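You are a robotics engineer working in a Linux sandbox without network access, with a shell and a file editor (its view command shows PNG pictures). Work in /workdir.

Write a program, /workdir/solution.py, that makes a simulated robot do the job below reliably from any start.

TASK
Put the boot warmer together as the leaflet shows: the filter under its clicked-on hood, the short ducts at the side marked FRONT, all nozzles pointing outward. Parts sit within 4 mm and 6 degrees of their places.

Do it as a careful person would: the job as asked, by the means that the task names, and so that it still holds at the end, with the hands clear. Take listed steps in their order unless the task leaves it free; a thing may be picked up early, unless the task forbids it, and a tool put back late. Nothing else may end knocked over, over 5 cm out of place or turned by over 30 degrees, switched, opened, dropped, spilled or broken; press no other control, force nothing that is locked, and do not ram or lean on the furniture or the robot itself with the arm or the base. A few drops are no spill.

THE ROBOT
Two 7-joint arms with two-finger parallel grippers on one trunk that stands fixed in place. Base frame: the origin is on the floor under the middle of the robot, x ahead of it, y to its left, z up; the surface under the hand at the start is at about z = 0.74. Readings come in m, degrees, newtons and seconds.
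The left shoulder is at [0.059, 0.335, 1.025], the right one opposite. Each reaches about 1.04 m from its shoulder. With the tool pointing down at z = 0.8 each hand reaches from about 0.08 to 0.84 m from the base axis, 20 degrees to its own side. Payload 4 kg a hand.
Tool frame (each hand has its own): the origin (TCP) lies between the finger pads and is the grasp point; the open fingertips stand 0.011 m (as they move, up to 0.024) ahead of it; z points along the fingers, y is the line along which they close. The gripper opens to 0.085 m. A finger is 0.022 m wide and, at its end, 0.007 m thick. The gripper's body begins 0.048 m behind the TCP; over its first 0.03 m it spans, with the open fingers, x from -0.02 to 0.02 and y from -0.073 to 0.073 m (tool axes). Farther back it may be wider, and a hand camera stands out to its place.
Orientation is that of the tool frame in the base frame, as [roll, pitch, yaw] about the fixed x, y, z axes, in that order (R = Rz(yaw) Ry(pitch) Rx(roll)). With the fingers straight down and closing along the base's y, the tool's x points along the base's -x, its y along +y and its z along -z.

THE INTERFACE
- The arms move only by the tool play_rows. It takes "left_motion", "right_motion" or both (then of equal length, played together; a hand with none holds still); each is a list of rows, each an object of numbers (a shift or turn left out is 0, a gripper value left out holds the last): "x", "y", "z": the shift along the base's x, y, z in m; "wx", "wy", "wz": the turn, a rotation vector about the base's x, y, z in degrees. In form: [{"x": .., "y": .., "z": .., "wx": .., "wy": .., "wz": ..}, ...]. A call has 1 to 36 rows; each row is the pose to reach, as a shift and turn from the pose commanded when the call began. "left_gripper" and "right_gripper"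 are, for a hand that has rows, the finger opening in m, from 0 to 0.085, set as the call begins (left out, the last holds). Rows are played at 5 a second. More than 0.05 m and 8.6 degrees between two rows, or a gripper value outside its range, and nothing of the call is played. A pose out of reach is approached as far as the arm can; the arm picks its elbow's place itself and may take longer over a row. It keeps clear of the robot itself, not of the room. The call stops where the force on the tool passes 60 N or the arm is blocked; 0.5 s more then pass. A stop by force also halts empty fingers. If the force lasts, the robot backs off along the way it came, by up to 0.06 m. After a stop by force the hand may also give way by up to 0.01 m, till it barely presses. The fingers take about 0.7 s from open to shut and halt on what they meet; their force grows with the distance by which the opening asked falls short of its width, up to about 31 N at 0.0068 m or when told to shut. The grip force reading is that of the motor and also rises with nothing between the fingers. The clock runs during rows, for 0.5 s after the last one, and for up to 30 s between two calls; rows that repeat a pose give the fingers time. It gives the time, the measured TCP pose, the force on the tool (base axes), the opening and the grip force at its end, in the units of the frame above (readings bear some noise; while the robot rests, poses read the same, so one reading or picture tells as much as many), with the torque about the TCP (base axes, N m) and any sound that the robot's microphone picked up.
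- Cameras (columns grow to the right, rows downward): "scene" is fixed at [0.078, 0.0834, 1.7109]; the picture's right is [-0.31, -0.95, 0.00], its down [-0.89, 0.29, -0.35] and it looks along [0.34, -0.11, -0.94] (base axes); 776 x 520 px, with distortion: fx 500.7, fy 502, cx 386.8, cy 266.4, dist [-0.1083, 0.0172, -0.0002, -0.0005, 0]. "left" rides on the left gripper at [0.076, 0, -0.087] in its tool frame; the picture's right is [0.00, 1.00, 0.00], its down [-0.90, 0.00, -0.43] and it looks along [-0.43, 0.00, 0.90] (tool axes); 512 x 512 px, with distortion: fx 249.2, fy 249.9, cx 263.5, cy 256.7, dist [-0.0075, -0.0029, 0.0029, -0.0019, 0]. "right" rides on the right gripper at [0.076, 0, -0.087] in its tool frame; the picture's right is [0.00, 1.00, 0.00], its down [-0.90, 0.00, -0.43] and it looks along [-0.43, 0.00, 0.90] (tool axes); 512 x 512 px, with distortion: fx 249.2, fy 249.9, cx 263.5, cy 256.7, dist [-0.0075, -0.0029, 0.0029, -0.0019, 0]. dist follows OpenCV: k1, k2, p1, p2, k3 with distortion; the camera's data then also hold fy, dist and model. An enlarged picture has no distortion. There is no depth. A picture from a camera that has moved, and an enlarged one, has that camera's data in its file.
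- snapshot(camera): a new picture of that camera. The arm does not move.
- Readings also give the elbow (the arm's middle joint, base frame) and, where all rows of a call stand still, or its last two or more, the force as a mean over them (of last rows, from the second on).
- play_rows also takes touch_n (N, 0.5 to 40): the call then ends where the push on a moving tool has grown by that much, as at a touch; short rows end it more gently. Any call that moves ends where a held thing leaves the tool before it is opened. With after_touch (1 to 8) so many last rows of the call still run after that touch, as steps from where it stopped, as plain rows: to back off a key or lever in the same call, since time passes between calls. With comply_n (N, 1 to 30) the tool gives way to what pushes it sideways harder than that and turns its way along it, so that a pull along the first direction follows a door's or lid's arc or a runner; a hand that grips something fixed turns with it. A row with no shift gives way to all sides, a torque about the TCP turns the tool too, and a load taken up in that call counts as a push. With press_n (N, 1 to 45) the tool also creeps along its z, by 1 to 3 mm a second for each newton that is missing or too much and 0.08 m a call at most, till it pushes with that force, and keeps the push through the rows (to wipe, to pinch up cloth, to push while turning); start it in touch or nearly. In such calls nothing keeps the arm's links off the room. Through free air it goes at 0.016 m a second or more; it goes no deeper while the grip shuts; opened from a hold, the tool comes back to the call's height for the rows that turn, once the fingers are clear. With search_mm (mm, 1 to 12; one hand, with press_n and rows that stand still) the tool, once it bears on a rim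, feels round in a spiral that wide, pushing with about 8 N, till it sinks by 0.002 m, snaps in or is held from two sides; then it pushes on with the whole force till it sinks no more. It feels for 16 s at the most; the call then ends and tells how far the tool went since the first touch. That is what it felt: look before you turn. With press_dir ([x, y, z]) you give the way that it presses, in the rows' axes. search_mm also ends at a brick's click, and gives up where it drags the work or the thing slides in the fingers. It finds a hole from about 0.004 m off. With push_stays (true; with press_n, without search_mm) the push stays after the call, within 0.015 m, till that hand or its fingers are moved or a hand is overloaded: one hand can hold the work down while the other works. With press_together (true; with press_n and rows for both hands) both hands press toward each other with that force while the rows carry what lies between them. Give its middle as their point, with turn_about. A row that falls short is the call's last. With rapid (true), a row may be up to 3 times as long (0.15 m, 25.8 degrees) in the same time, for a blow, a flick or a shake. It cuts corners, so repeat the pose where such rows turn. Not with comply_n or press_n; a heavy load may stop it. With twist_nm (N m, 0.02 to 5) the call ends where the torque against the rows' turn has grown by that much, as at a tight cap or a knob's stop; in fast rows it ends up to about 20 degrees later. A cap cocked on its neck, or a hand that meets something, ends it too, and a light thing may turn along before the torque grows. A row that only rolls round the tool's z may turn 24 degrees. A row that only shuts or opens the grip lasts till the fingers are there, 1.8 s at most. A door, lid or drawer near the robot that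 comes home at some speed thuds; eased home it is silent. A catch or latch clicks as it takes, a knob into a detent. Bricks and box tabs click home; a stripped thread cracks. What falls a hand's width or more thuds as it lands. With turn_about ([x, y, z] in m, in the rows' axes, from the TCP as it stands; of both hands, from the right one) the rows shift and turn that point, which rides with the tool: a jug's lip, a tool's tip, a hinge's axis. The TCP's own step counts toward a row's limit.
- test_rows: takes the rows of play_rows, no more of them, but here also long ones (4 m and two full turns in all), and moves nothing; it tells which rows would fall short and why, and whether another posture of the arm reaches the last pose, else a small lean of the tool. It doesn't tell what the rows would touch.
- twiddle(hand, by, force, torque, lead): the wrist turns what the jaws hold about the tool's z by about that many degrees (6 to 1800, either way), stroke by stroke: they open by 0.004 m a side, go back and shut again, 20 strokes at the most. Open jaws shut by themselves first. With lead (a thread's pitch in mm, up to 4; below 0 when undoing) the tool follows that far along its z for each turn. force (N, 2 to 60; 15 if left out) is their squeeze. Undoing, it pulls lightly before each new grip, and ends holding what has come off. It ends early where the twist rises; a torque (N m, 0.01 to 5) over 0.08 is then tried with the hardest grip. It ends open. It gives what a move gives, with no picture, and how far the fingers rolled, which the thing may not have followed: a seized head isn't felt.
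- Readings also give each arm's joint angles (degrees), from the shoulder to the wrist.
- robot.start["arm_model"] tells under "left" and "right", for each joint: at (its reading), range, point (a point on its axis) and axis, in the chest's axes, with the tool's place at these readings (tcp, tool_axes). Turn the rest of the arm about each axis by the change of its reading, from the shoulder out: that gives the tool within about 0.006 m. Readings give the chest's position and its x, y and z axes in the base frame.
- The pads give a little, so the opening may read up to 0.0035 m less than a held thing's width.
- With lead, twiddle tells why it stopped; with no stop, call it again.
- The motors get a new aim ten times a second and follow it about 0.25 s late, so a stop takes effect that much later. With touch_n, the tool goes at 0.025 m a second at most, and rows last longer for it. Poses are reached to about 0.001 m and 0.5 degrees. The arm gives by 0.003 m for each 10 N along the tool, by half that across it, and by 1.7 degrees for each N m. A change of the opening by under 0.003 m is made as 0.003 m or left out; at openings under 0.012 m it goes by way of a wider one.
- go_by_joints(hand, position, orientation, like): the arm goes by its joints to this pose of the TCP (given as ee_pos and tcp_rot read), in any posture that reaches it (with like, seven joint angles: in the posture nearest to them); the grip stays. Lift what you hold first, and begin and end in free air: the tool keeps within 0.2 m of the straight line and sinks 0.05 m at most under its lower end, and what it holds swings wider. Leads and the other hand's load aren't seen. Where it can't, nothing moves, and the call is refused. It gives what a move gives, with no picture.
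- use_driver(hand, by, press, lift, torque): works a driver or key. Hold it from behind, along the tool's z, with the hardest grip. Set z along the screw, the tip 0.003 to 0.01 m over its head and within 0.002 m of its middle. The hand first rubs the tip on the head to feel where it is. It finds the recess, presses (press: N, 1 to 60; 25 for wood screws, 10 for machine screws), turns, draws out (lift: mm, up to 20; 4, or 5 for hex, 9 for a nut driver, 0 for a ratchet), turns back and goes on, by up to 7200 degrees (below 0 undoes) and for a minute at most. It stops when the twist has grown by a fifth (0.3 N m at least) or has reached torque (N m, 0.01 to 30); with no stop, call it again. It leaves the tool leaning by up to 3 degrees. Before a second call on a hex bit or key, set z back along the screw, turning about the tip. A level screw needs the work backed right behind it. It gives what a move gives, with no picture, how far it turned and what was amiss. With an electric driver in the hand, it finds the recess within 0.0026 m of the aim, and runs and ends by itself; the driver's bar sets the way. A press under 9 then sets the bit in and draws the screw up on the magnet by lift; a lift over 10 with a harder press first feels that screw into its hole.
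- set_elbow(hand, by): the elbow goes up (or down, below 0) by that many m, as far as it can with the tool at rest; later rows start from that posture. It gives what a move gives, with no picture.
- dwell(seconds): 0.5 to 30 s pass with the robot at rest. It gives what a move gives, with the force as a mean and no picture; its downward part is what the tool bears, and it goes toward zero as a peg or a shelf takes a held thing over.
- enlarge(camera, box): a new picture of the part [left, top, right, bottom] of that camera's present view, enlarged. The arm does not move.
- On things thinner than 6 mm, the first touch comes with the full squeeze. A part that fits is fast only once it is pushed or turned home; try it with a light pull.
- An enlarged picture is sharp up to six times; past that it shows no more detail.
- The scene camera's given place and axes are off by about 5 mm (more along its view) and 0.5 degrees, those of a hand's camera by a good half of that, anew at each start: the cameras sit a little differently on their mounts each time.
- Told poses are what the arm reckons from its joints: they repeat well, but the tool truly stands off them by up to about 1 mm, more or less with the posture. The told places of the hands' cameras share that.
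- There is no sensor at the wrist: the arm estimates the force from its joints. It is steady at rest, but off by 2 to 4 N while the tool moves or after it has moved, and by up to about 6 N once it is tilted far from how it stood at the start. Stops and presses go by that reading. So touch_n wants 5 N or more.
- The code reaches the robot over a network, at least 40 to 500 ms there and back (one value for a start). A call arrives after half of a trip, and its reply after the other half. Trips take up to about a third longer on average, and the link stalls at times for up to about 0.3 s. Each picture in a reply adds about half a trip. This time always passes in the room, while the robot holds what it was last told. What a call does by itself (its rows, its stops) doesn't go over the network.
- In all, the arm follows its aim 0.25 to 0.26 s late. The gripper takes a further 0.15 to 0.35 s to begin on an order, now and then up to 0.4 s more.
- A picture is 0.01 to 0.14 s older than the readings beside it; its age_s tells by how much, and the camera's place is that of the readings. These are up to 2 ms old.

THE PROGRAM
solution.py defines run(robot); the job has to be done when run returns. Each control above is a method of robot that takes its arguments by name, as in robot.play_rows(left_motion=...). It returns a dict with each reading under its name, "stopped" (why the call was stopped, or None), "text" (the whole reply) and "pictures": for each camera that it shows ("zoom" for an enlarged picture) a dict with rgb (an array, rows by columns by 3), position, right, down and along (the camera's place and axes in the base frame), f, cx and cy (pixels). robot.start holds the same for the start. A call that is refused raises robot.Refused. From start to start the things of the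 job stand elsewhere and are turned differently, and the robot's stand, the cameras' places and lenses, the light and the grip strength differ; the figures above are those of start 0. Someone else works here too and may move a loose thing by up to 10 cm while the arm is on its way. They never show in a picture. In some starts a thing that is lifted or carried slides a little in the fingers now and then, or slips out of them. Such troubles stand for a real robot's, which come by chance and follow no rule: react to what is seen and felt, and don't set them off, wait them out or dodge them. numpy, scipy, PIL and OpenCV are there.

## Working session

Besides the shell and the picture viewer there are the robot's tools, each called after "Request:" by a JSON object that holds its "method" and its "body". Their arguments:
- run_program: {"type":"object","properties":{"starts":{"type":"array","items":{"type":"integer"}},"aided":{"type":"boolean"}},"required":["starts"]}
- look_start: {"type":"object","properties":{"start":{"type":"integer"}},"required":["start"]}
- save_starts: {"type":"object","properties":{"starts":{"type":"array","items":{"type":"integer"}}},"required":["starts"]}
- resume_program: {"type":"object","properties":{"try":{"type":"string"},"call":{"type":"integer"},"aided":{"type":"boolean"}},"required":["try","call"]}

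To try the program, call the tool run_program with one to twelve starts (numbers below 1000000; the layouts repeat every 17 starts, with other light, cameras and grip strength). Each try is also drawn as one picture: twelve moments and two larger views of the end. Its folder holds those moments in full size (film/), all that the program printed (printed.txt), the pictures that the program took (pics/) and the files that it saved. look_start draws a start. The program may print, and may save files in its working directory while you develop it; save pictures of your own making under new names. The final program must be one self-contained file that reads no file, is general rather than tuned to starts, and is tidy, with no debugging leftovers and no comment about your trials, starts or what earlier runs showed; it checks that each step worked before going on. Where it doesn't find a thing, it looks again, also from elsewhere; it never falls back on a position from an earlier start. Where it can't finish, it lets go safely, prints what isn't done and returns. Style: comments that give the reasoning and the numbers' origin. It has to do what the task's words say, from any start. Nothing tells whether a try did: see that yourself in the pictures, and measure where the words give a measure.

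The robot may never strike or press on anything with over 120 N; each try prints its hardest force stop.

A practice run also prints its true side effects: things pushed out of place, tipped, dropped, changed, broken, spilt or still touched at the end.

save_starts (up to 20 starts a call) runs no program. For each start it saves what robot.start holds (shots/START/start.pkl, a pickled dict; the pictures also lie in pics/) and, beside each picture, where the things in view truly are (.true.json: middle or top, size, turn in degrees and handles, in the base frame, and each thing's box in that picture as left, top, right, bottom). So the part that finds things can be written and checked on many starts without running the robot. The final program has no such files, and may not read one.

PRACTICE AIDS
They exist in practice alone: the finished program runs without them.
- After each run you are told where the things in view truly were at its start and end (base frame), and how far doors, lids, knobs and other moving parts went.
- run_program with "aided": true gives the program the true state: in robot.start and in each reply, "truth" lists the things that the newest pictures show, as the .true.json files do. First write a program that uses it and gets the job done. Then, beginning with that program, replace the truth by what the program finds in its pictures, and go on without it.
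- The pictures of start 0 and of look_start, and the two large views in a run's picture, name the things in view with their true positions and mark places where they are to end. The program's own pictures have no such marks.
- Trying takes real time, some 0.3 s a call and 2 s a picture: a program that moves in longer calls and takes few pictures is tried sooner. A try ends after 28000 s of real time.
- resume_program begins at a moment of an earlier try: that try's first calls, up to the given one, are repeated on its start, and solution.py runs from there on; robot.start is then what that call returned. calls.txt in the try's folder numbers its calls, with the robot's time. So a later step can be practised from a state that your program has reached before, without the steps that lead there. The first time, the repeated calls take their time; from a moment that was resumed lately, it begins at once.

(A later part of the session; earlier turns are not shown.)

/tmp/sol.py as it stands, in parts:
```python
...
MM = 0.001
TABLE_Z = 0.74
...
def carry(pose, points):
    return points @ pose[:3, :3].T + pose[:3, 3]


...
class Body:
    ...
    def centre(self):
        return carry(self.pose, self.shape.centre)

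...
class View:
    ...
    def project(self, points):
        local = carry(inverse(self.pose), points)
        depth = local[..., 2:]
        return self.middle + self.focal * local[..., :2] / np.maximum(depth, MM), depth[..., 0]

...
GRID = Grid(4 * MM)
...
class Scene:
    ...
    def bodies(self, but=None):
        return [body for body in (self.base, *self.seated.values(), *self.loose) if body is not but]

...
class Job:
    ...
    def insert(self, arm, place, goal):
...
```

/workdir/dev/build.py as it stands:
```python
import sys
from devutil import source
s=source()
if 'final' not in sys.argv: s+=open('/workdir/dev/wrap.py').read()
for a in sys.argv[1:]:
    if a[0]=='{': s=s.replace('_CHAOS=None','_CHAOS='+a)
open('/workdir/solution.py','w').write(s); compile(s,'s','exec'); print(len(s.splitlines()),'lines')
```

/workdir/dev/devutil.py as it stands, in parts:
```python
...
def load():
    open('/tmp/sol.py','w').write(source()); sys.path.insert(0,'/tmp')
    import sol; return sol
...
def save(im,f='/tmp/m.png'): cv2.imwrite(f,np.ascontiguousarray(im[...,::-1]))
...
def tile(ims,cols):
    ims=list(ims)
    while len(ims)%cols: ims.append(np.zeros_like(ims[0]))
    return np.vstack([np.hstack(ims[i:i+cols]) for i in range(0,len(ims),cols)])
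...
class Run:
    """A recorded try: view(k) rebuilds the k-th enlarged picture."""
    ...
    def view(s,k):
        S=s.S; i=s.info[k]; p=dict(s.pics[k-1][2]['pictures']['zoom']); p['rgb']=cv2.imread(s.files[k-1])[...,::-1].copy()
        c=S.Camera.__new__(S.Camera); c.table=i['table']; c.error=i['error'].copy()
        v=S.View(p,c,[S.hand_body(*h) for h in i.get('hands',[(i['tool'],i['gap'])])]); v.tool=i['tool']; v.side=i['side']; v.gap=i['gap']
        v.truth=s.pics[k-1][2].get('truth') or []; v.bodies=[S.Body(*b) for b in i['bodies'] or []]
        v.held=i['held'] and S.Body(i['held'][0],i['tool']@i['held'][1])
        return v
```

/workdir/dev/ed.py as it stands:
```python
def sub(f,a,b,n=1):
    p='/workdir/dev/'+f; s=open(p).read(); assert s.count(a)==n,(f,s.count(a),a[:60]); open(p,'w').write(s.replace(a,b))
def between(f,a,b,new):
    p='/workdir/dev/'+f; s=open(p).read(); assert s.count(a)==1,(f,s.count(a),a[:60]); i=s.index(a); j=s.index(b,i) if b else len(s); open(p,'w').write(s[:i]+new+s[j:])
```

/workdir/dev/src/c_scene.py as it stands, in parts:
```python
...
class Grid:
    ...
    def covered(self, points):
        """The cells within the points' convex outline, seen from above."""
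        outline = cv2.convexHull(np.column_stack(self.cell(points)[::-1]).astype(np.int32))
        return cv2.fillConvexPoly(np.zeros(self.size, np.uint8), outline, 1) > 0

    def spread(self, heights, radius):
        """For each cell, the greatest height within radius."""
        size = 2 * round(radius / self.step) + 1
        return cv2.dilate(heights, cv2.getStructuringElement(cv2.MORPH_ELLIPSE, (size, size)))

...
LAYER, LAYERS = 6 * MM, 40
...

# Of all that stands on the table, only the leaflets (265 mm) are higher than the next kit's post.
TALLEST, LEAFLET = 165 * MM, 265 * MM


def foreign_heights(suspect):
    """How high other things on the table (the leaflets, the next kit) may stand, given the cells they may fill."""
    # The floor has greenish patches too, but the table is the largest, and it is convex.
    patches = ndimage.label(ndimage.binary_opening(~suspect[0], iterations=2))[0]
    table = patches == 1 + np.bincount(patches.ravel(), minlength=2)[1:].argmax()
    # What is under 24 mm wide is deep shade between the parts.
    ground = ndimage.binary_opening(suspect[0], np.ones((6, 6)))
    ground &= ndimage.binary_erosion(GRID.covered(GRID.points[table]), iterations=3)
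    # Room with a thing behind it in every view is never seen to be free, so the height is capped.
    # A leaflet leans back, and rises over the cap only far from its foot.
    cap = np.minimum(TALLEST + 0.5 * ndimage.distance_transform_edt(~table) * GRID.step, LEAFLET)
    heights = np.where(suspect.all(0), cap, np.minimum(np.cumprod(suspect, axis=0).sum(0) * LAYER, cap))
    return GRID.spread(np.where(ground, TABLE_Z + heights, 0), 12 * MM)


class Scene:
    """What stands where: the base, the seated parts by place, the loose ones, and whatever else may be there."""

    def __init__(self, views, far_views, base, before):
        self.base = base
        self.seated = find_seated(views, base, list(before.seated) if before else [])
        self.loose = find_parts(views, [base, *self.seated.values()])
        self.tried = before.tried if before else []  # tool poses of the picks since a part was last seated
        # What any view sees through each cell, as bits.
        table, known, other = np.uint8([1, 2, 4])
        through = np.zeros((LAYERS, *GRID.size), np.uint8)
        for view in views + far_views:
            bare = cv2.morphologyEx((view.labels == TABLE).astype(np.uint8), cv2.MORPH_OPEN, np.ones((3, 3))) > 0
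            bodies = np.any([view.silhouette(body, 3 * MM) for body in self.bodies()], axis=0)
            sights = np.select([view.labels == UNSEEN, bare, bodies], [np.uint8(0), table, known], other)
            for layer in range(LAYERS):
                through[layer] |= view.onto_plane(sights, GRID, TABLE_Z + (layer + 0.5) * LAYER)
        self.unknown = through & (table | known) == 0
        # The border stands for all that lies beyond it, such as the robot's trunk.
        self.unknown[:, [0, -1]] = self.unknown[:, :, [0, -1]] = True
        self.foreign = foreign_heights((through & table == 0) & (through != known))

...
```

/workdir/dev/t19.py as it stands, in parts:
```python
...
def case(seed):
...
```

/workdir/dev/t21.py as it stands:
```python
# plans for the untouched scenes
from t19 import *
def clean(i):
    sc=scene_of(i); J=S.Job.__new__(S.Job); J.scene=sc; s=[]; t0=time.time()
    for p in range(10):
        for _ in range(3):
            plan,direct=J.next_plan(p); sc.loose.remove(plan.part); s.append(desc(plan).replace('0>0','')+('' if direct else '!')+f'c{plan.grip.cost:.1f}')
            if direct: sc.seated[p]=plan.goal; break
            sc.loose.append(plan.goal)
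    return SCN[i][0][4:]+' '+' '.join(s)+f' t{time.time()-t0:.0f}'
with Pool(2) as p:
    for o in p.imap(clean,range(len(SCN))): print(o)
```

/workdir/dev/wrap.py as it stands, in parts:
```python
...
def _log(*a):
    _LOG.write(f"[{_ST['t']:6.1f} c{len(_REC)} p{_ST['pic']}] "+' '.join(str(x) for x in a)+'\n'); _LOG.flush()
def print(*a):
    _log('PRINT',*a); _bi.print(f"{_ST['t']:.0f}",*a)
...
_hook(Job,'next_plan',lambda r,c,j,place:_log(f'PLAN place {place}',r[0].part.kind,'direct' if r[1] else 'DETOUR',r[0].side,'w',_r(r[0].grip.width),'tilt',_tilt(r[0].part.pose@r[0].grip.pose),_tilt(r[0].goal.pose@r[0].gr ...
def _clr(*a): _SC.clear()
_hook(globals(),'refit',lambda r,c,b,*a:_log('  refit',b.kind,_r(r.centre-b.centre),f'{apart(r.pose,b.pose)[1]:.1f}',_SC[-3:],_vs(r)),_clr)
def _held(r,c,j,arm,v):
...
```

View /tmp/m.png

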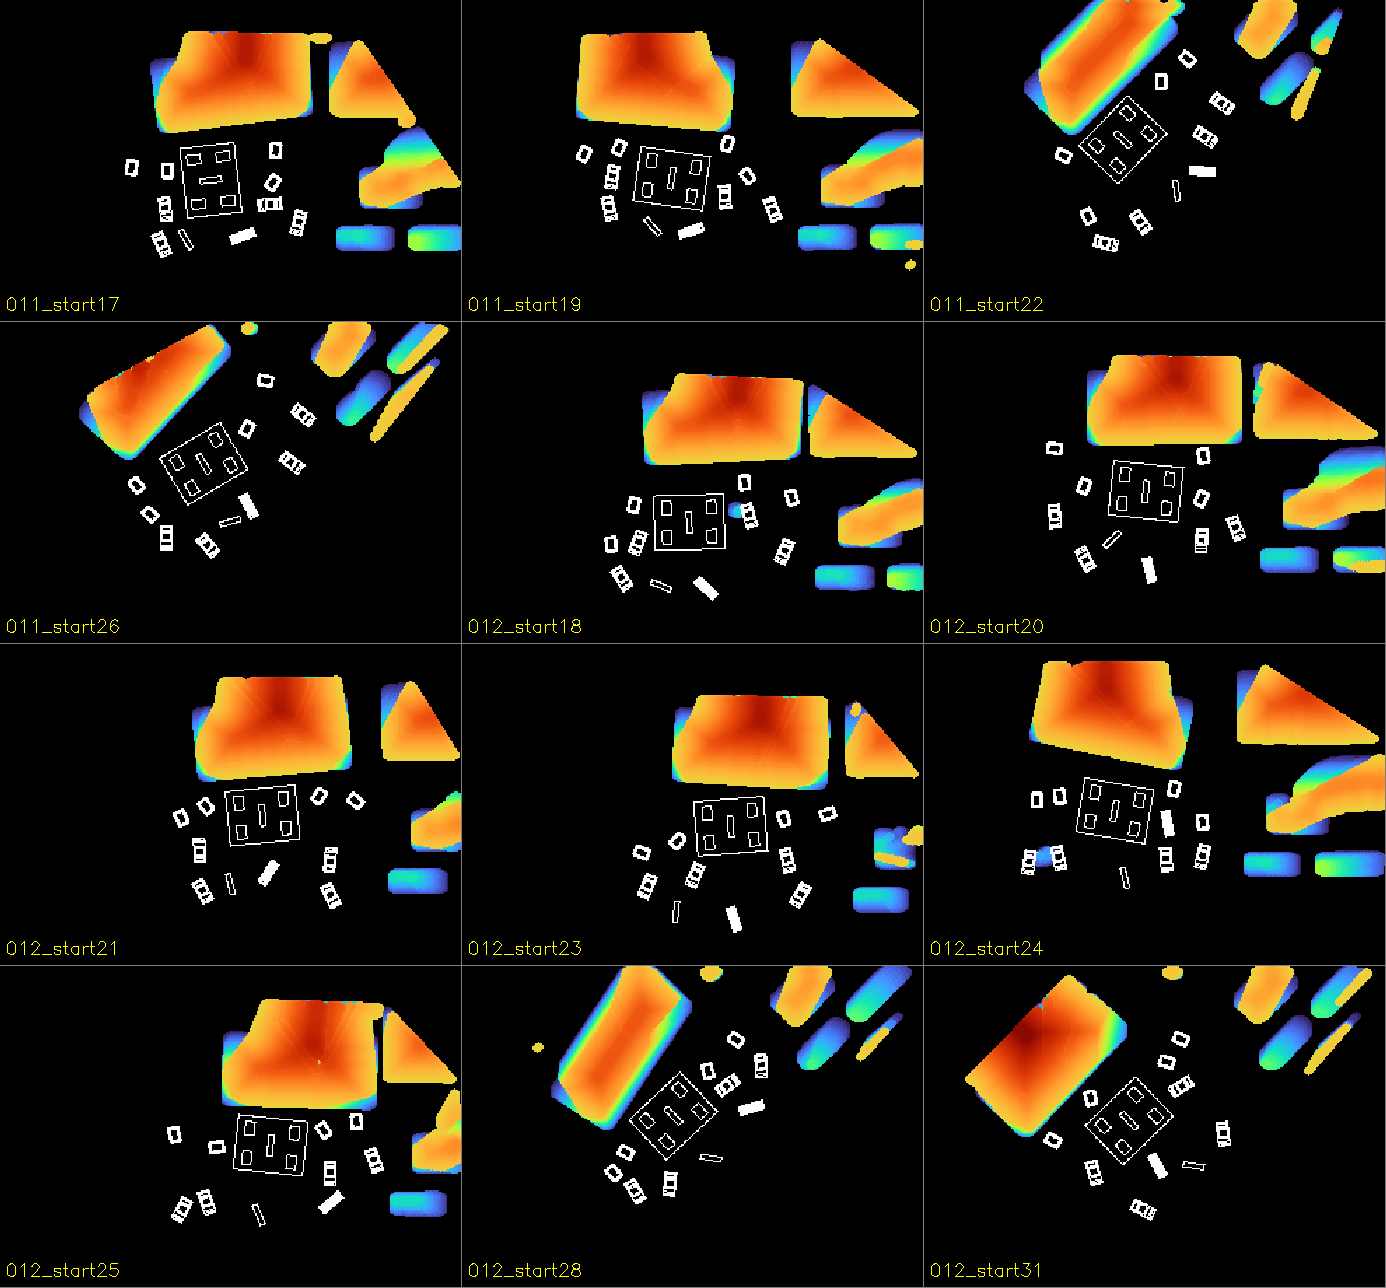

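```bash
cd /workdir/dev && python3 - <<'E'
import json,glob
for n in (0,2,4,5):
    T=json.load(open(glob.glob(f'/workdir/shots/{n}/pics/*scene.true.json')[0]))
    T=T['things'] if isinstance(T,dict) and 'things' in T else T
    print([ {k:v for k,v in t.items() if k!='box'} for t in T if 'leaf' in t['name'] or 'base' in t['name']], sorted({t['name'] for t in T}))
E
python3 - <<'E'
import sys; sys.path.insert(0,'/workdir/dev')
from devutil import *
S=load()
from scipy import ndimage
for name in ('011_start19','012_start21','012_start24','011_start22','012_start31'):
    R=Run(S,name); first=min(k for k,i in R.info.items() if i['bodies'])
    views=[R.view(k) for k in (7,9,11,13,15,17)]; base=R.view(first).bodies[0]
    for v in views: v.camera.error=[i['error'] for k,i in R.info.items() if k>=first and i['side']==v.side][0]
    F=[o for o in pickle.load(open('/workdir/dev/scenes.pkl','rb')) if o[0]==name][0][5]
    lab=ndimage.label(ndimage.binary_erosion(F>0,iterations=3))[0]; L=lab==1+np.bincount(lab.ravel())[1:].argmax()
    e=S.ConvexHull(S.GRID.points[L]).equations; f=e[(e@[*base.centre[:2],1]).argmax()]; dist=f@[*base.centre[:2],1]
    n=np.array([*f[:2],0]); t=np.cross(S.Z,n); o=np.array([*base.centre[:2],.74])-dist*n
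    best=[]
    for off in np.arange(-12,13,2)*1e-3:
      for ang in range(52,80,2):
        u,w=np.meshgrid(np.arange(-.15,.15,.002),np.arange(.02,.2,.002))
        P=o-off*n+u[...,None]*t+w[...,None]*(-n*np.cos(np.radians(ang))+S.Z*np.sin(np.radians(ang)))
        ims=[]
        for v in views:
            px=v.project(P)[0].astype(np.float32); g=cv2.remap(v.rgb[...,1],px,None,1); ok=cv2.remap(v.labels,px,None,0,borderValue=6)!=6
            g=g-cv2.GaussianBlur(g,(0,0),6); ims.append((g,ndimage.binary_erosion(ok,iterations=8)))
        c=[np.corrcoef(a[m&k],b[m&k])[0,1] for i,(a,m) in enumerate(ims) for b,k in ims[:i] if (m&k).sum()>1500]
        best.append((round(np.mean(c),2),ang,round(off*1e3)))
    print(name,round(dist*1e3),sorted(best)[-3:])
E
```

```text
[{'name': 'boot warmer base', 'centre': [0.524, 0.057, 0.768], 'size': [0.2, 0.156, 0.056], 'yaw': -173.0, 'tilt': 0, 'foot_top_z': [0.74, 0.796]}, {'name': 'boot warmer leaflet', 'centre': [0.788, 0.0, 0.873], 'size': [0.42, 0.193, 0.265], 'yaw': -82.0, 'tilt': 0, 'foot_top_z': [0.74, 1.005]}] ['boot warmer base', 'boot warmer leaflet', 'charcoal filter', 'filter hood', 'long air duct', 'orange nozzle', 'red heel stud', 'short air duct', 'short stud block', 'silver stud', 'yellow toe cleat']
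[{'name': 'boot warmer base', 'centre': [0.528, 0.06, 0.768], 'size': [0.2, 0.156, 0.056], 'yaw': -99.0, 'tilt': 0, 'foot_top_z': [0.74, 0.796]}, {'name': 'boot warmer leaflet', 'centre': [0.787, 0.105, 0.873], 'size': [0.42, 0.193, 0.265], 'yaw': -95.0, 'tilt': 0, 'foot_top_z': [0.74, 1.005]}] ['boot warmer base', 'boot warmer leaflet', 'charcoal filter', 'filter hood', 'long air duct', 'orange nozzle', 'red heel stud', 'short air duct', 'short stud block', 'silver stud', 'yellow toe cleat']
[{'name': 'boot warmer base', 'centre': [0.548, -0.091, 0.768], 'size': [0.2, 0.156, 0.056], 'yaw': 95.0, 'tilt': 0, 'foot_top_z': [0.74, 0.796]}, {'name': 'boot warmer leaflet', 'centre': [0.769, -0.118, 0.873], 'size': [0.42, 0.193, 0.265], 'yaw': -85.0, 'tilt': 0, 'foot_top_z': [0.74, 1.005]}] ['boot warmer base', 'boot warmer leaflet', 'charcoal filter', 'filter hood', 'long air duct', 'orange nozzle', 'red heel stud', 'short air duct', 'short stud block', 'silver stud', 'yellow toe cleat']
[{'name': 'boot warmer base', 'centre': [0.64, 0.091, 0.768], 'size': [0.2, 0.156, 0.056], 'yaw': -44.0, 'tilt': 0, 'foot_top_z': [0.74, 0.796]}, {'name': 'boot warmer leaflet', 'centre': [0.871, 0.156, 0.873], 'size': [0.42, 0.193, 0.265], 'yaw': -45.0, 'tilt': 0, 'foot_top_z': [0.74, 1.005]}] ['boot warmer base', 'boot warmer leaflet', 'charcoal filter', 'filter hood', 'long air duct', 'orange nozzle', 'short air duct']
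011_start19 157 [(np.float64(0.83), 62, 2), (np.float64(0.84), 60, -2), (np.float64(0.89), 60, -4)]
012_start21 122 [(np.float64(0.83), 62, 0), (np.float64(0.85), 60, -2), (np.float64(0.9), 60, -4)]
012_start24 158 [(np.float64(0.85), 58, -10), (np.float64(0.86), 58, -8), (np.float64(0.93), 60, -4)]
011_start22 111 [(np.float64(0.82), 62, 2), (np.float64(0.83), 60, -4), (np.float64(0.88), 60, -2)]
012_start31 178 [(np.float64(0.7), 62, 4), (np.float64(0.72), 58, -4), (np.float64(0.73), 60, 0)]
```

```bash
cd /workdir/dev && python3 - <<'E'
from ed import *
C='src/c_scene.py'
between(C,"# Of all that stands on the table, only","class Scene:",'''# Of all that stands on the table, only the leaflets (265 mm) are higher than the next kit's post.
TALLEST, LEAFLET = 165 * MM, 265 * MM


def largest_patch(mask, counted=True):
    patches = ndimage.label(mask)[0]
    return patches == 1 + np.bincount((patches * counted).ravel(), minlength=2)[1:].argmax()


def foreign_heights(suspect, base):
    """How high other things (the leaflets, the next kit) may stand, given the cells that they may fill; else 0."""
    # The floor has greenish patches too, but the table is the largest, and it is convex.
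    table = GRID.covered(GRID.points[largest_patch(ndimage.binary_opening(~suspect[0], iterations=2))])
    # What is under 24 mm wide is deep shade between the parts.
    ground = ndimage.binary_opening(suspect[0], np.ones((6, 6))) & ndimage.binary_erosion(table, iterations=3)
    # Room that has a thing behind it in every view is never seen to be free, so the heights are capped.
    heights = np.minimum(np.cumprod(suspect, axis=0).sum(0) * LAYER, TALLEST)
    leaflet = largest_patch(ground, np.linalg.norm(GRID.points - base.centre[:2], axis=-1) < 0.3)
    if leaflet.sum() * GRID.step ** 2 > 0.02:
        # It leans back at 60 degrees from its foot, the side of its outline that faces the base.
        sides = ConvexHull(GRID.points[leaflet]).equations
        foot = sides[(sides @ [*base.centre[:2], 1]).argmax()]
        heights[leaflet] = np.minimum(10 * MM - 1.8 * (GRID.points[leaflet] @ foot[:2] + foot[2]), LEAFLET)
    return GRID.spread(np.where(ground, TABLE_Z + heights, 0), 12 * MM)


''')
sub(C,"(through != known))","(through != known), base)")
E
export OMP_NUM_THREADS=1; time python3 mkscenes.py '01[12]_*' >/dev/null; time python3 t21.py | sed 's/t0\/0//g'; time python3 t19.py 0-80
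```

```text
start17 fi:lw14c1.4 ho:lw25c1.5 lo:rw33c0.8 lo:lw33c0.8 sh:lw33c0.9 sh:lw33t10/10c0.7 no:rw33c0.8 no:lw33c0.8 no:lw33c1.4 no:lw33c1.2 t7
start19 fi:lw14c1.4 ho:lw71c2.3 lo:rw33c0.8 lo:lw33c0.8 sh:rw33c1.2 sh:lw33c0.9 no:rw33c0.8 no:lw33c0.8 no:lw33c1.2 no:rw33c1.8 t7
start22 fi:lw14c1.4 ho:lw71c2.4 lo:lw45t-10/-10c1.0 lo:lw33t30/30c0.8 sh:lw33c0.8 sh:rw33t-40/-40!c0.8 sh:lw33c0.8 no:lw33t30/30c0.7 no:lw33c0.8 no:rw33t-10/-10c1.0 no:rw33t-10/-10c1.0 t5
start26 fi:lw14c1.4 ho:lw25c1.5 lo:lw33t10/10c0.8 lo:lw33t-20/-20c0.8 sh:lw33c0.8 sh:rw45t-40/-40c1.6 no:lw33t20/20c0.7 no:lw33c0.8 no:rw33c1.2 no:rw33t-10/-10c1.0 t3
start18 fi:lw14c1.4 ho:rw25c1.5 lo:lw33c0.8 lo:rw33c0.8 sh:rw33c0.9 sh:lw33c1.5 no:rw33c0.8 no:lw33c0.8 no:rw33c2.6 no:lw33c2.6 t4
start20 fi:lw14c1.4 ho:lw25c1.5 lo:rw33c0.8 lo:lw33c0.8 sh:lw33c0.8 sh:rw33c0.8 no:rw33c0.8 no:lw33c1.8 no:rw33c1.2 no:lw33c1.2 t4
start21 fi:rw14c1.4 ho:rw25c1.5 lo:lw33c0.8 lo:rw33c0.8 sh:rw33c0.8 sh:rw33c0.8 no:lw33c0.8 no:rw33c0.8 no:lw33c1.2 no:rw33c1.2 t4
start23 fi:rw14c1.4 ho:rw25t10/10c1.5 lo:rw33c0.8 lo:rw33c0.8 sh:rw33c0.9 sh:lw33c0.8 no:rw33c0.8 no:rw33c0.8 no:rw33c1.2 no:lw33c1.2 t6
start24 fi:lw14c1.4 ho:lw25c1.8 lo:lw33c0.8 lo:lw45c1.0 sh:lw33c0.8 sh:lw33c0.8 no:lw33c0.8 no:lw33c1.8 no:lw33c1.4 no:lw33c1.4 t3
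start25 fi:rw14c1.4 ho:rw71c2.3 lo:rw33c0.8 lo:rw45c1.0 sh:rw33c0.9 sh:lw33c0.9 no:rw33c0.8 no:rw33c0.8 no:rw33c1.2 no:lw33c1.2 t5
start28 fi:lw14c1.4 ho:rw71c2.3 lo:lw33t10/10c0.8 lo:rw33t-10/-10c1.0 sh:lw33c0.8 sh:rw45t-40/-40c1.6 no:lw33t20/20c0.7 no:lw33c0.8 no:rw33c1.2 no:rw33t-10/-10c1.0 t4
start31 fi:lw14c1.4 ho:lw25c1.5 lo:lw33c0.8 lo:rw45t20/20c1.1 sh:lw33c0.8 sh:rw45t30/30!c1.1 sh:lw33c0.8 no:lw33c0.8 no:rw33c0.8 no:lw33c1.2 no:rw33!c0.8 no:lw33c1.8 t10
26 place 8 nozzle rest 3 gap 5: found no way to take hold of a nozzle t 2
56 place 3 long duct rest 1 gap 32: sh0>0:lw33t0/0 sh0>0:rw33t0/0 sh0>0:lw33t0/0 sh0>0:lw33t0/0 sh0>0:lw33t0/0 sh0>0:lw33t0/0 sh0>0:lw33t0/0 sh0>0:lw33t0/0 loop t 15
59 place 7 nozzle rest 1 gap 5: found no way to take hold of a nozzle t 2
Still running in the background as job /tmp/bash_jobs.1000/9e8045467e72 (pid 5665).
real	2m17.638s
user	4m2.268s
sys	0m1.089s

real	0m35.261s
user	1m1.146s
sys	0m0.178s
```

View /tmp/m.png

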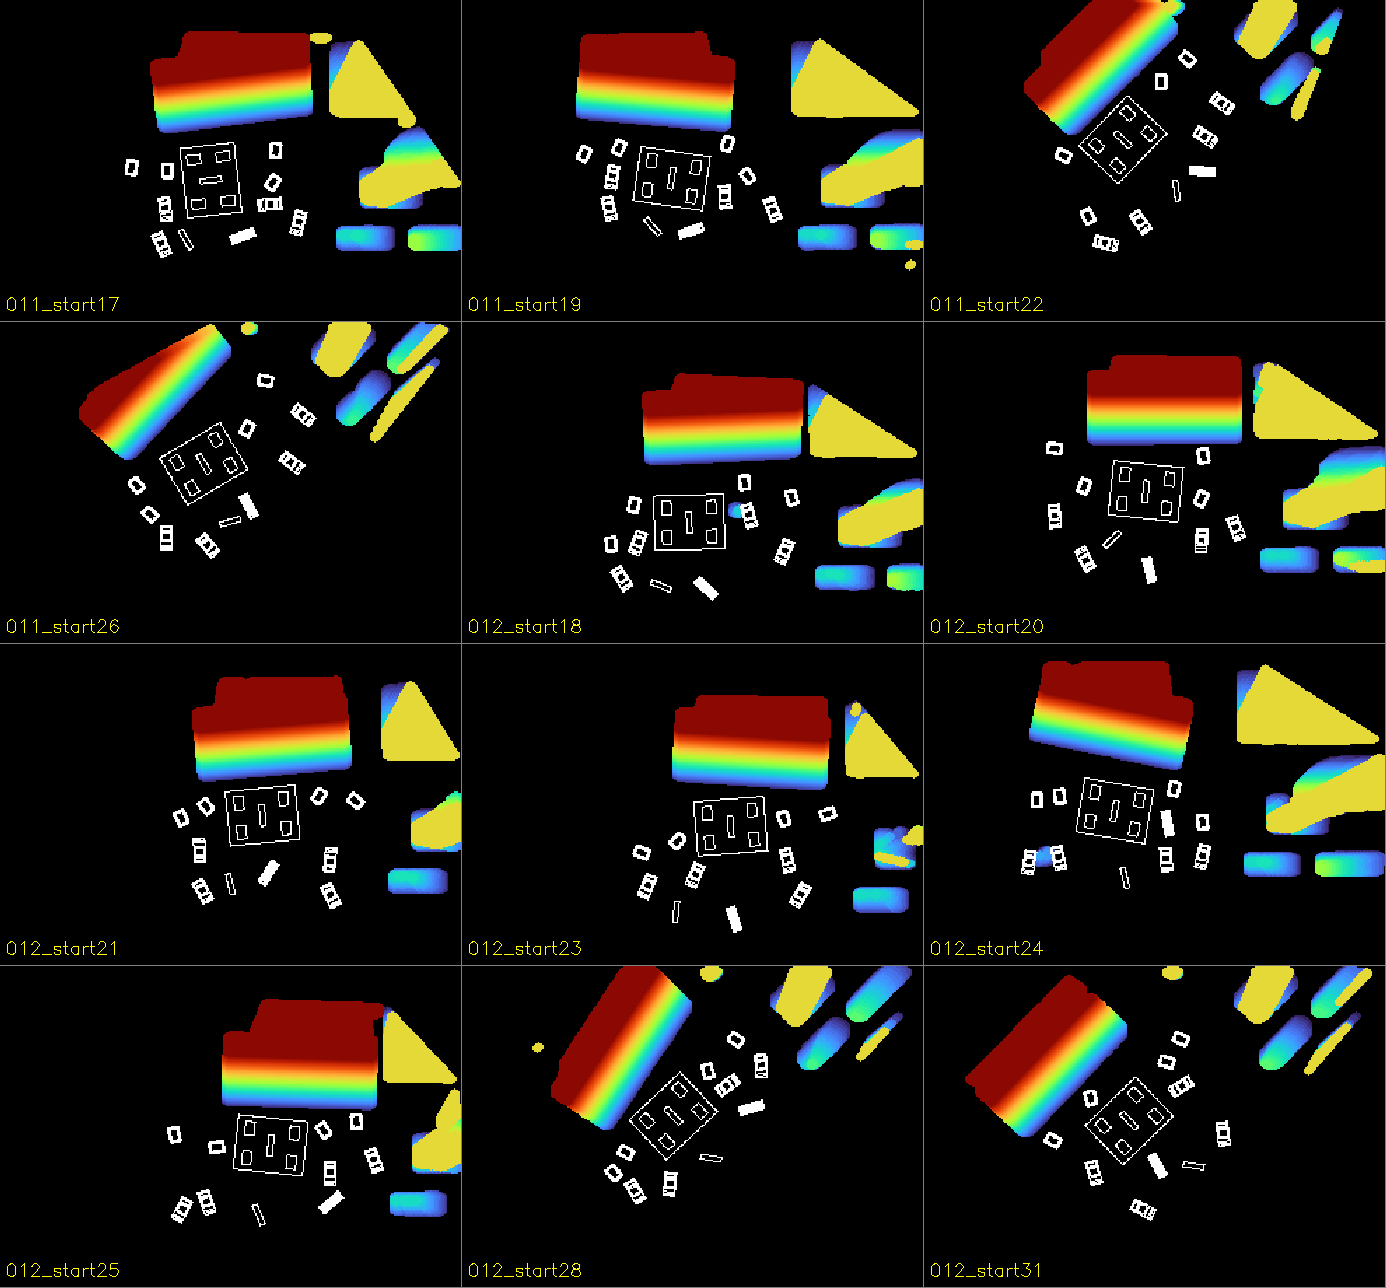

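```bash
tail -n +13 /tmp/bash_jobs.1000/9e8045467e72/stdout | cut -c1-900; cat /tmp/bash_jobs.1000/9e8045467e72/stderr; cd /workdir/dev; cat > t26.py <<'E'
from t19 import *
ims=[]
for seed in map(int,sys.argv[1:]):
    sc,place,b,r=case(seed); F=sc.foreign
    im=cv2.applyColorMap(((F-.74).clip(0)*255/.27).astype(np.uint8),cv2.COLORMAP_TURBO)[...,::-1].copy(); im[F==0]=0
    k=4; im=cv2.resize(im,None,fx=k,fy=k,interpolation=cv2.INTER_NEAREST)
    for x in sc.bodies():
        p=((S.carry(x.pose,x.shape.points)[:,:2]-S.GRID.origin)/S.GRID.step*k+k/2).astype(int); im[p[:,0],p[:,1]]=(255,255,0) if x is b else (255,255,255)
    c=((b.centre[:2]-S.GRID.origin)/S.GRID.step*k).astype(int); im=np.pad(im,((200,200),(200,200),(0,0)))[c[0]:c[0]+400,c[1]:c[1]+400][::-1,::-1].copy()
    cv2.putText(im,f'{seed} {b.centre[:2].round(2)}',(5,390),0,.6,(255,255,0),1); ims.append(im)
save(tile(ims,3))
E
python3 t26.py 26 56 59
```

```text
26 place 8 nozzle rest 3 gap 5: found no way to take hold of a nozzle t 2
56 place 3 long duct rest 1 gap 32: sh0>0:lw33t0/0 sh0>0:rw33t0/0 sh0>0:lw33t0/0 sh0>0:lw33t0/0 sh0>0:lw33t0/0 sh0>0:lw33t0/0 sh0>0:lw33t0/0 sh0>0:lw33t0/0 loop t 15
59 place 7 nozzle rest 1 gap 5: found no way to take hold of a nozzle t 2
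('filter', 1) 1/1 1.0; ('filter', 2) 8/8 1.4; ('hood', 1) 2/2 2.5; ('hood', 2) 3/3 1.0; ('hood', 3) 5/5 2.2; ('long duct', 1) 1/2 5.5; ('long duct', 2) 1/1 1.0; ('long duct', 3) 4/4 2.0; ('nozzle', 1) 7/8 1.8; ('nozzle', 2) 7/7 1.4; ('nozzle', 3) 6/7 1.6; ('nozzle', 4) 2/2 1.0; ('nozzle', 5) 6/6 2.0; ('nozzle', 6) 7/7 2.1; ('short duct', 1) 6/6 2.0; ('short duct', 2) 4/4 1.8; ('short duct', 3) 7/7 2.1; 

real	2m17.638s
user	4m2.268s
sys	0m1.089s

real	0m35.261s
user	1m1.146s
sys	0m0.178s

real	7m28.125s
user	14m12.675s
sys	0m1.406s
```

View /tmp/m.png

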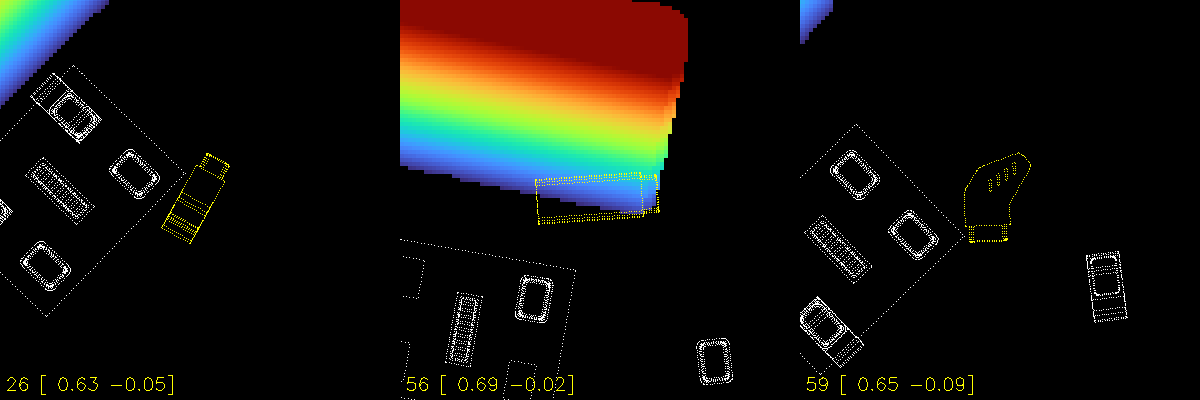

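```bash
cd /workdir/dev && python3 build.py '{"filter":0.6,"hood":0.6,"long duct":0.5,"short duct":0.4,"nozzle":2,"moved":1}'
```

```text
1893 lines
```

Request:
{"method": "run_program", "body": {"starts": [17,21,22,25], "aided": true}}

```text
start 17: the program ran to its end; ended at 126 s after 52 calls; force stops 0; side effects: none; picture: runs/014_start17/film.png
truly, at the start (base frame, m): boot warmer base middle [0.524, 0.057, 0.768], turned -173.0 degrees; long air duct middle [0.55, 0.181, 0.8], turned -88.0 degrees; orange nozzle middle [0.441, 0.187, 0.784], turned -84.0 degrees; long air duct middle [0.518, -0.12, 0.8], turned -124.0 degrees; orange nozzle middle [0.456, -0.111, 0.784], turned -176.0 degrees; short air duct middle [0.56, 0.283, 0.773], turned -102.0 degrees; orange nozzle middle [0.34, 0.197, 0.784], turned -67.0 degrees; short air duct middle [0.61, -0.128, 0.773], turned -94.0 degrees; orange nozzle middle [0.402, -0.194, 0.784], turned -104.0 degrees; charcoal filter middle [0.354, 0.127, 0.765], turned -59.0 degrees; filter hood middle [0.365, -0.034, 0.75], turned -158.0 degrees; silver stud middle [0.359, -0.335, 0.762], turned -90.0 degrees; red heel stud middle [0.359, -0.38, 0.765], turned -90.0 degrees; short stud block middle [0.359, -0.38, 0.749], turned -90.0 degrees; yellow toe cleat middle [0.359, -0.425, 0.762], turned -90.0 degrees
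truly, at the end (base frame, m): boot warmer base middle [0.524, 0.057, 0.768], turned -173.0 degrees; long air duct middle [0.55, 0.181, 0.8], turned -88.0 degrees; orange nozzle middle [0.441, 0.187, 0.784], turned -84.0 degrees; long air duct middle [0.518, -0.12, 0.8], turned -124.0 degrees; orange nozzle middle [0.456, -0.111, 0.784], turned -176.0 degrees; short air duct middle [0.56, 0.283, 0.773], turned -102.0 degrees; orange nozzle middle [0.34, 0.197, 0.784], turned -67.0 degrees; short air duct middle [0.61, -0.128, 0.773], turned -94.0 degrees; orange nozzle middle [0.402, -0.194, 0.784], turned -104.0 degrees; charcoal filter middle [0.354, 0.127, 0.765], turned -59.0 degrees; filter hood middle [0.365, -0.034, 0.75], turned -158.0 degrees; red heel stud middle [0.359, -0.38, 0.765], turned -90.0 degrees; yellow toe cleat middle [0.359, -0.425, 0.762], turned -90.0 degrees; silver stud middle [0.359, -0.335, 0.762], turned -90.0 degrees; short stud block middle [0.359, -0.38, 0.749], turned -90.0 degrees; silver stud middle [0.359, -0.543, 0.762], turned -90.0 degrees
on.py", line 1754, in work
    self.fill(place)
    ~~~~~~~~~^^^^^^^
  File "solution.py", line 1722, in fill
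    if not self.pick(arm, self.plan):
           ~~~~~~~~~^^^^^^^^^^^^^^^^
  File "solution.py", line 1882, in pk
    return pick(j,arm,plan)
  File "solution.py", line 1549, in pick
    part = right_way_up(refit(part, [view], others, needed=0.65), view, others)
                        ~~~~~^^^^^^^^^^^^^^^^^^^^^^^^^^^^^^^^^^^
  File "solution.py", line 1820, in g
    c=before(*a,**k) if before else None
      ~~~~~~^^^^^^^^
TypeError: _clr() got an unexpected keyword argument 'needed'

start 21: the program ran to its end; ended at 149 s after 54 calls; force stops 0; side effects: none; picture: runs/014_start21/film.png
truly, at the start (base frame, m): boot warmer base middle [0.548, -0.091, 0.768], turned 95.0 degrees; long air duct middle [0.575, 0.07, 0.8], turned -53.0 degrees; orange nozzle middle [0.45, 0.089, 0.784], turned 92.0 degrees; long air duct middle [0.603, -0.253, 0.8], turned -124.0 degrees; orange nozzle middle [0.422, -0.284, 0.784], turned 84.0 degrees; short air duct middle [0.541, 0.141, 0.773], turned -66.0 degrees; orange nozzle middle [0.332, 0.08, 0.784], turned -60.0 degrees; short air duct middle [0.589, -0.357, 0.773], turned 140.0 degrees; orange nozzle middle [0.318, -0.286, 0.784], turned -64.0 degrees; charcoal filter middle [0.353, 0.001, 0.765], turned -77.0 degrees; filter hood middle [0.385, -0.108, 0.75], turned -124.0 degrees; silver stud middle [0.359, -0.485, 0.762], turned -90.0 degrees; red heel stud middle [0.359, -0.53, 0.765], turned -90.0 degrees; short stud block middle [0.359, -0.53, 0.749], turned -90.0 degrees; boot warmer leaflet middle [0.769, -0.118, 0.873], turned -85.0 degrees; yellow toe cleat middle [0.359, -0.575, 0.762], turned -90.0 degrees
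truly, at the end (base frame, m): boot warmer base middle [0.548, -0.091, 0.768], turned 95.0 degrees; long air duct middle [0.575, 0.07, 0.8], turned -53.0 degrees; orange nozzle middle [0.45, 0.089, 0.784], turned 92.0 degrees; long air duct middle [0.603, -0.253, 0.8], turned -124.0 degrees; orange nozzle middle [0.422, -0.284, 0.784], turned 84.0 degrees; short air duct middle [0.541, 0.141, 0.773], turned -66.0 degrees; orange nozzle middle [0.332, 0.08, 0.784], turned -60.0 degrees; short air duct middle [0.589, -0.357, 0.773], turned 140.0 degrees; orange nozzle middle [0.318, -0.286, 0.784], turned -64.0 degrees; charcoal filter middle [0.353, 0.001, 0.765], turned -77.0 degrees; filter hood middle [0.385, -0.108, 0.75], turned -124.0 degrees; boot warmer leaflet middle [0.769, -0.118, 0.873], turned -85.0 degrees
on.py", line 1754, in work
    self.fill(place)
    ~~~~~~~~~^^^^^^^
  File "solution.py", line 1722, in fill
    if not self.pick(arm, self.plan):
           ~~~~~~~~~^^^^^^^^^^^^^^^^
  File "solution.py", line 1882, in pk
    return pick(j,arm,plan)
  File "solution.py", line 1549, in pick
    part = right_way_up(refit(part, [view], others, needed=0.65), view, others)
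                        ~~~~~^^^^^^^^^^^^^^^^^^^^^^^^^^^^^^^^^^^
  File "solution.py", line 1820, in g
    c=before(*a,**k) if before else None
      ~~~~~~^^^^^^^^
TypeError: _clr() got an unexpected keyword argument 'needed'

start 22: the program ran to its end; ended at 111 s after 52 calls; force stops 0; side effects: none; picture: runs/014_start22/film.png
truly, at the start (base frame, m): boot warmer base middle [0.64, 0.091, 0.768], turned -44.0 degrees; long air duct middle [0.595, 0.26, 0.8], turned -25.0 degrees; orange nozzle middle [0.404, 0.039, 0.784], turned -55.0 degrees; long air duct middle [0.806, -0.019, 0.8], turned -89.0 degrees; orange nozzle middle [0.648, -0.146, 0.784], turned -34.0 degrees; short air duct middle [0.421, 0.189, 0.773], turned -66.0 degrees; orange nozzle middle [0.344, 0.138, 0.784], turned -15.0 degrees; short air duct middle [0.87, -0.094, 0.773], turned 141.0 degrees; orange nozzle middle [0.743, -0.194, 0.784], turned -36.0 degrees; charcoal filter middle [0.496, -0.062, 0.765], turned 98.0 degrees; filter hood middle [0.55, -0.137, 0.75], turned -4.0 degrees
truly, at the end (base frame, m): boot warmer base middle [0.64, 0.091, 0.768], turned -44.0 degrees; long air duct middle [0.595, 0.26, 0.8], turned -25.0 degrees; orange nozzle middle [0.404, 0.039, 0.784], turned -55.0 degrees; long air duct middle [0.806, -0.019, 0.8], turned -89.0 degrees; orange nozzle middle [0.648, -0.146, 0.784], turned -34.0 degrees; short air duct middle [0.421, 0.189, 0.773], turned -66.0 degrees; orange nozzle middle [0.344, 0.138, 0.784], turned -15.0 degrees; short air duct middle [0.87, -0.094, 0.773], turned 141.0 degrees; orange nozzle middle [0.743, -0.194, 0.784], turned -36.0 degrees; charcoal filter middle [0.496, -0.062, 0.765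], turned 98.0 degrees; filter hood middle [0.55, -0.137, 0.75], turned -4.0 degrees; silver stud middle [0.774, -0.337, 0.762], turned -45.0 degrees; boot warmer leaflet middle [0.871, 0.156, 0.873], turned -45.0 degrees; red heel stud middle [0.805, -0.368, 0.765], turned -45.0 degrees; short stud block middle [0.805, -0.368, 0.749], turned -45.0 degrees
on.py", line 1754, in work
    self.fill(place)
    ~~~~~~~~~^^^^^^^
  File "solution.py", line 1722, in fill
    if not self.pick(arm, self.plan):
           ~~~~~~~~~^^^^^^^^^^^^^^^^
  File "solution.py", line 1882, in pk
    return pick(j,arm,plan)
  File "solution.py", line 1549, in pick
    part = right_way_up(refit(part, [view], others, needed=0.65), view, others)
                        ~~~~~^^^^^^^^^^^^^^^^^^^^^^^^^^^^^^^^^^^
  File "solution.py", line 1820, in g
    c=before(*a,**k) if before else None
      ~~~~~~^^^^^^^^
TypeError: _clr() got an unexpected keyword argument 'needed'

start 25: the program ran to its end; ended at 134 s after 54 calls; force stops 0; side effects: none; picture: runs/014_start25/film.png
truly, at the start (base frame, m): boot warmer base middle [0.527, -0.114, 0.768], turned -96.0 degrees; long air duct middle [0.522, 0.04, 0.8], turned -175.0 degrees; orange nozzle middle [0.364, 0.068, 0.784], turned -72.0 degrees; long air duct middle [0.569, -0.265, 0.8], turned 125.0 degrees; orange nozzle middle [0.446, -0.282, 0.784], turned -90.0 degrees; short air duct middle [0.558, 0.161, 0.773], turned -77.0 degrees; orange nozzle middle [0.343, 0.14, 0.784], turned -118.0 degrees; short air duct middle [0.594, -0.359, 0.773], turned -86.0 degrees; orange nozzle middle [0.483, -0.409, 0.784], turned -69.0 degrees; charcoal filter middle [0.329, -0.08, 0.765], turned -67.0 degrees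; filter hood middle [0.363, -0.286, 0.75], turned 41.0 degrees; silver stud middle [0.359, -0.485, 0.762], turned -90.0 degrees; red heel stud middle [0.359, -0.53, 0.765], turned -90.0 degrees; short stud block middle [0.359, -0.53, 0.749], turned -90.0 degrees; yellow toe cleat middle [0.359, -0.575, 0.762], turned -90.0 degrees; silver stud middle [0.359, -0.693, 0.762], turned -90.0 degrees
truly, at the end (base frame, m): boot warmer base middle [0.527, -0.114, 0.768], turned -96.0 degrees; long air duct middle [0.522, 0.04, 0.8], turned -175.0 degrees; orange nozzle middle [0.364, 0.068, 0.784], turned -72.0 degrees; long air duct middle [0.569, -0.265, 0.8], turned 125.0 degrees; orange nozzle middle [0.446, -0.282, 0.784], turned -90.0 degrees; short air duct middle [0.558, 0.161, 0.773], turned -77.0 degrees; orange nozzle middle [0.343, 0.14, 0.784], turned -118.0 degrees; short air duct middle [0.594, -0.359, 0.773], turned -86.0 degrees; charcoal filter middle [0.329, -0.08, 0.765], turned -67.0 degrees; filter hood middle [0.363, -0.286, 0.75], turned 41.0 degrees; boot warmer leaflet middle [0.741, -0.196, 0.873], turned -92.0 degrees
on.py", line 1754, in work
    self.fill(place)
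    ~~~~~~~~~^^^^^^^
  File "solution.py", line 1722, in fill
    if not self.pick(arm, self.plan):
           ~~~~~~~~~^^^^^^^^^^^^^^^^
  File "solution.py", line 1882, in pk
    return pick(j,arm,plan)
  File "solution.py", line 1549, in pick
    part = right_way_up(refit(part, [view], others, needed=0.65), view, others)
                        ~~~~~^^^^^^^^^^^^^^^^^^^^^^^^^^^^^^^^^^^
  File "solution.py", line 1820, in g
    c=before(*a,**k) if before else None
      ~~~~~~^^^^^^^^
TypeError: _clr() got an unexpected keyword argument 'needed'
```

```bash
cd /workdir/dev && python3 - <<'E'
from ed import *
sub('wrap.py',"def _clr(*a):","def _clr(*a,**k):")
sub('wrap.py',"lambda r,c,b,*a:_log('  refit'","lambda r,c,b,*a,**k:_log('  refit'")
E
python3 build.py '{"filter":0.6,"hood":0.6,"long duct":0.5,"short duct":0.4,"nozzle":2,"moved":1}'; cut -c1-200 ../runs/014_start22/log.txt | head -8
```

```text
1893 lines
[  63.8 c40 p18] CAL [[1.76, 0.58, -0.18, 0.07, 0.01, 0.0], [1.21, 1.6, -0.06, -0.16, 0.12, -0.11]] [0.71, 0.79]
[  74.7 c44 p20] SCENE 6 views; base [640.3, 91.4, 769.9] -44.0 seated [] [-0.11, -0.1, -0.1, -0.07, -0.15, -0.15, -0.07, -0.07, -0.09, -0.06] loose no[404,40,784]0/0.78 no[648,-145,784]0/0.77 no[744,
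[  74.7 c44 p20] PLAN place 0 filter direct left w 14.0 tilt 0 0 from [495.0, -62.0, 765.0] lean 0 to [640.0, 91.0, 787.0] lean 0 real 82
[ 110.9 c52 p22] Traceback (most recent call last):
  File "solution.py", line 1888, in run
    j=Job(_Robot(robot)); _ST['job']=j; j.assemble()
                                        ~~~~~~~~~~^^
  File "solution.py", line 1767, in assemble
```

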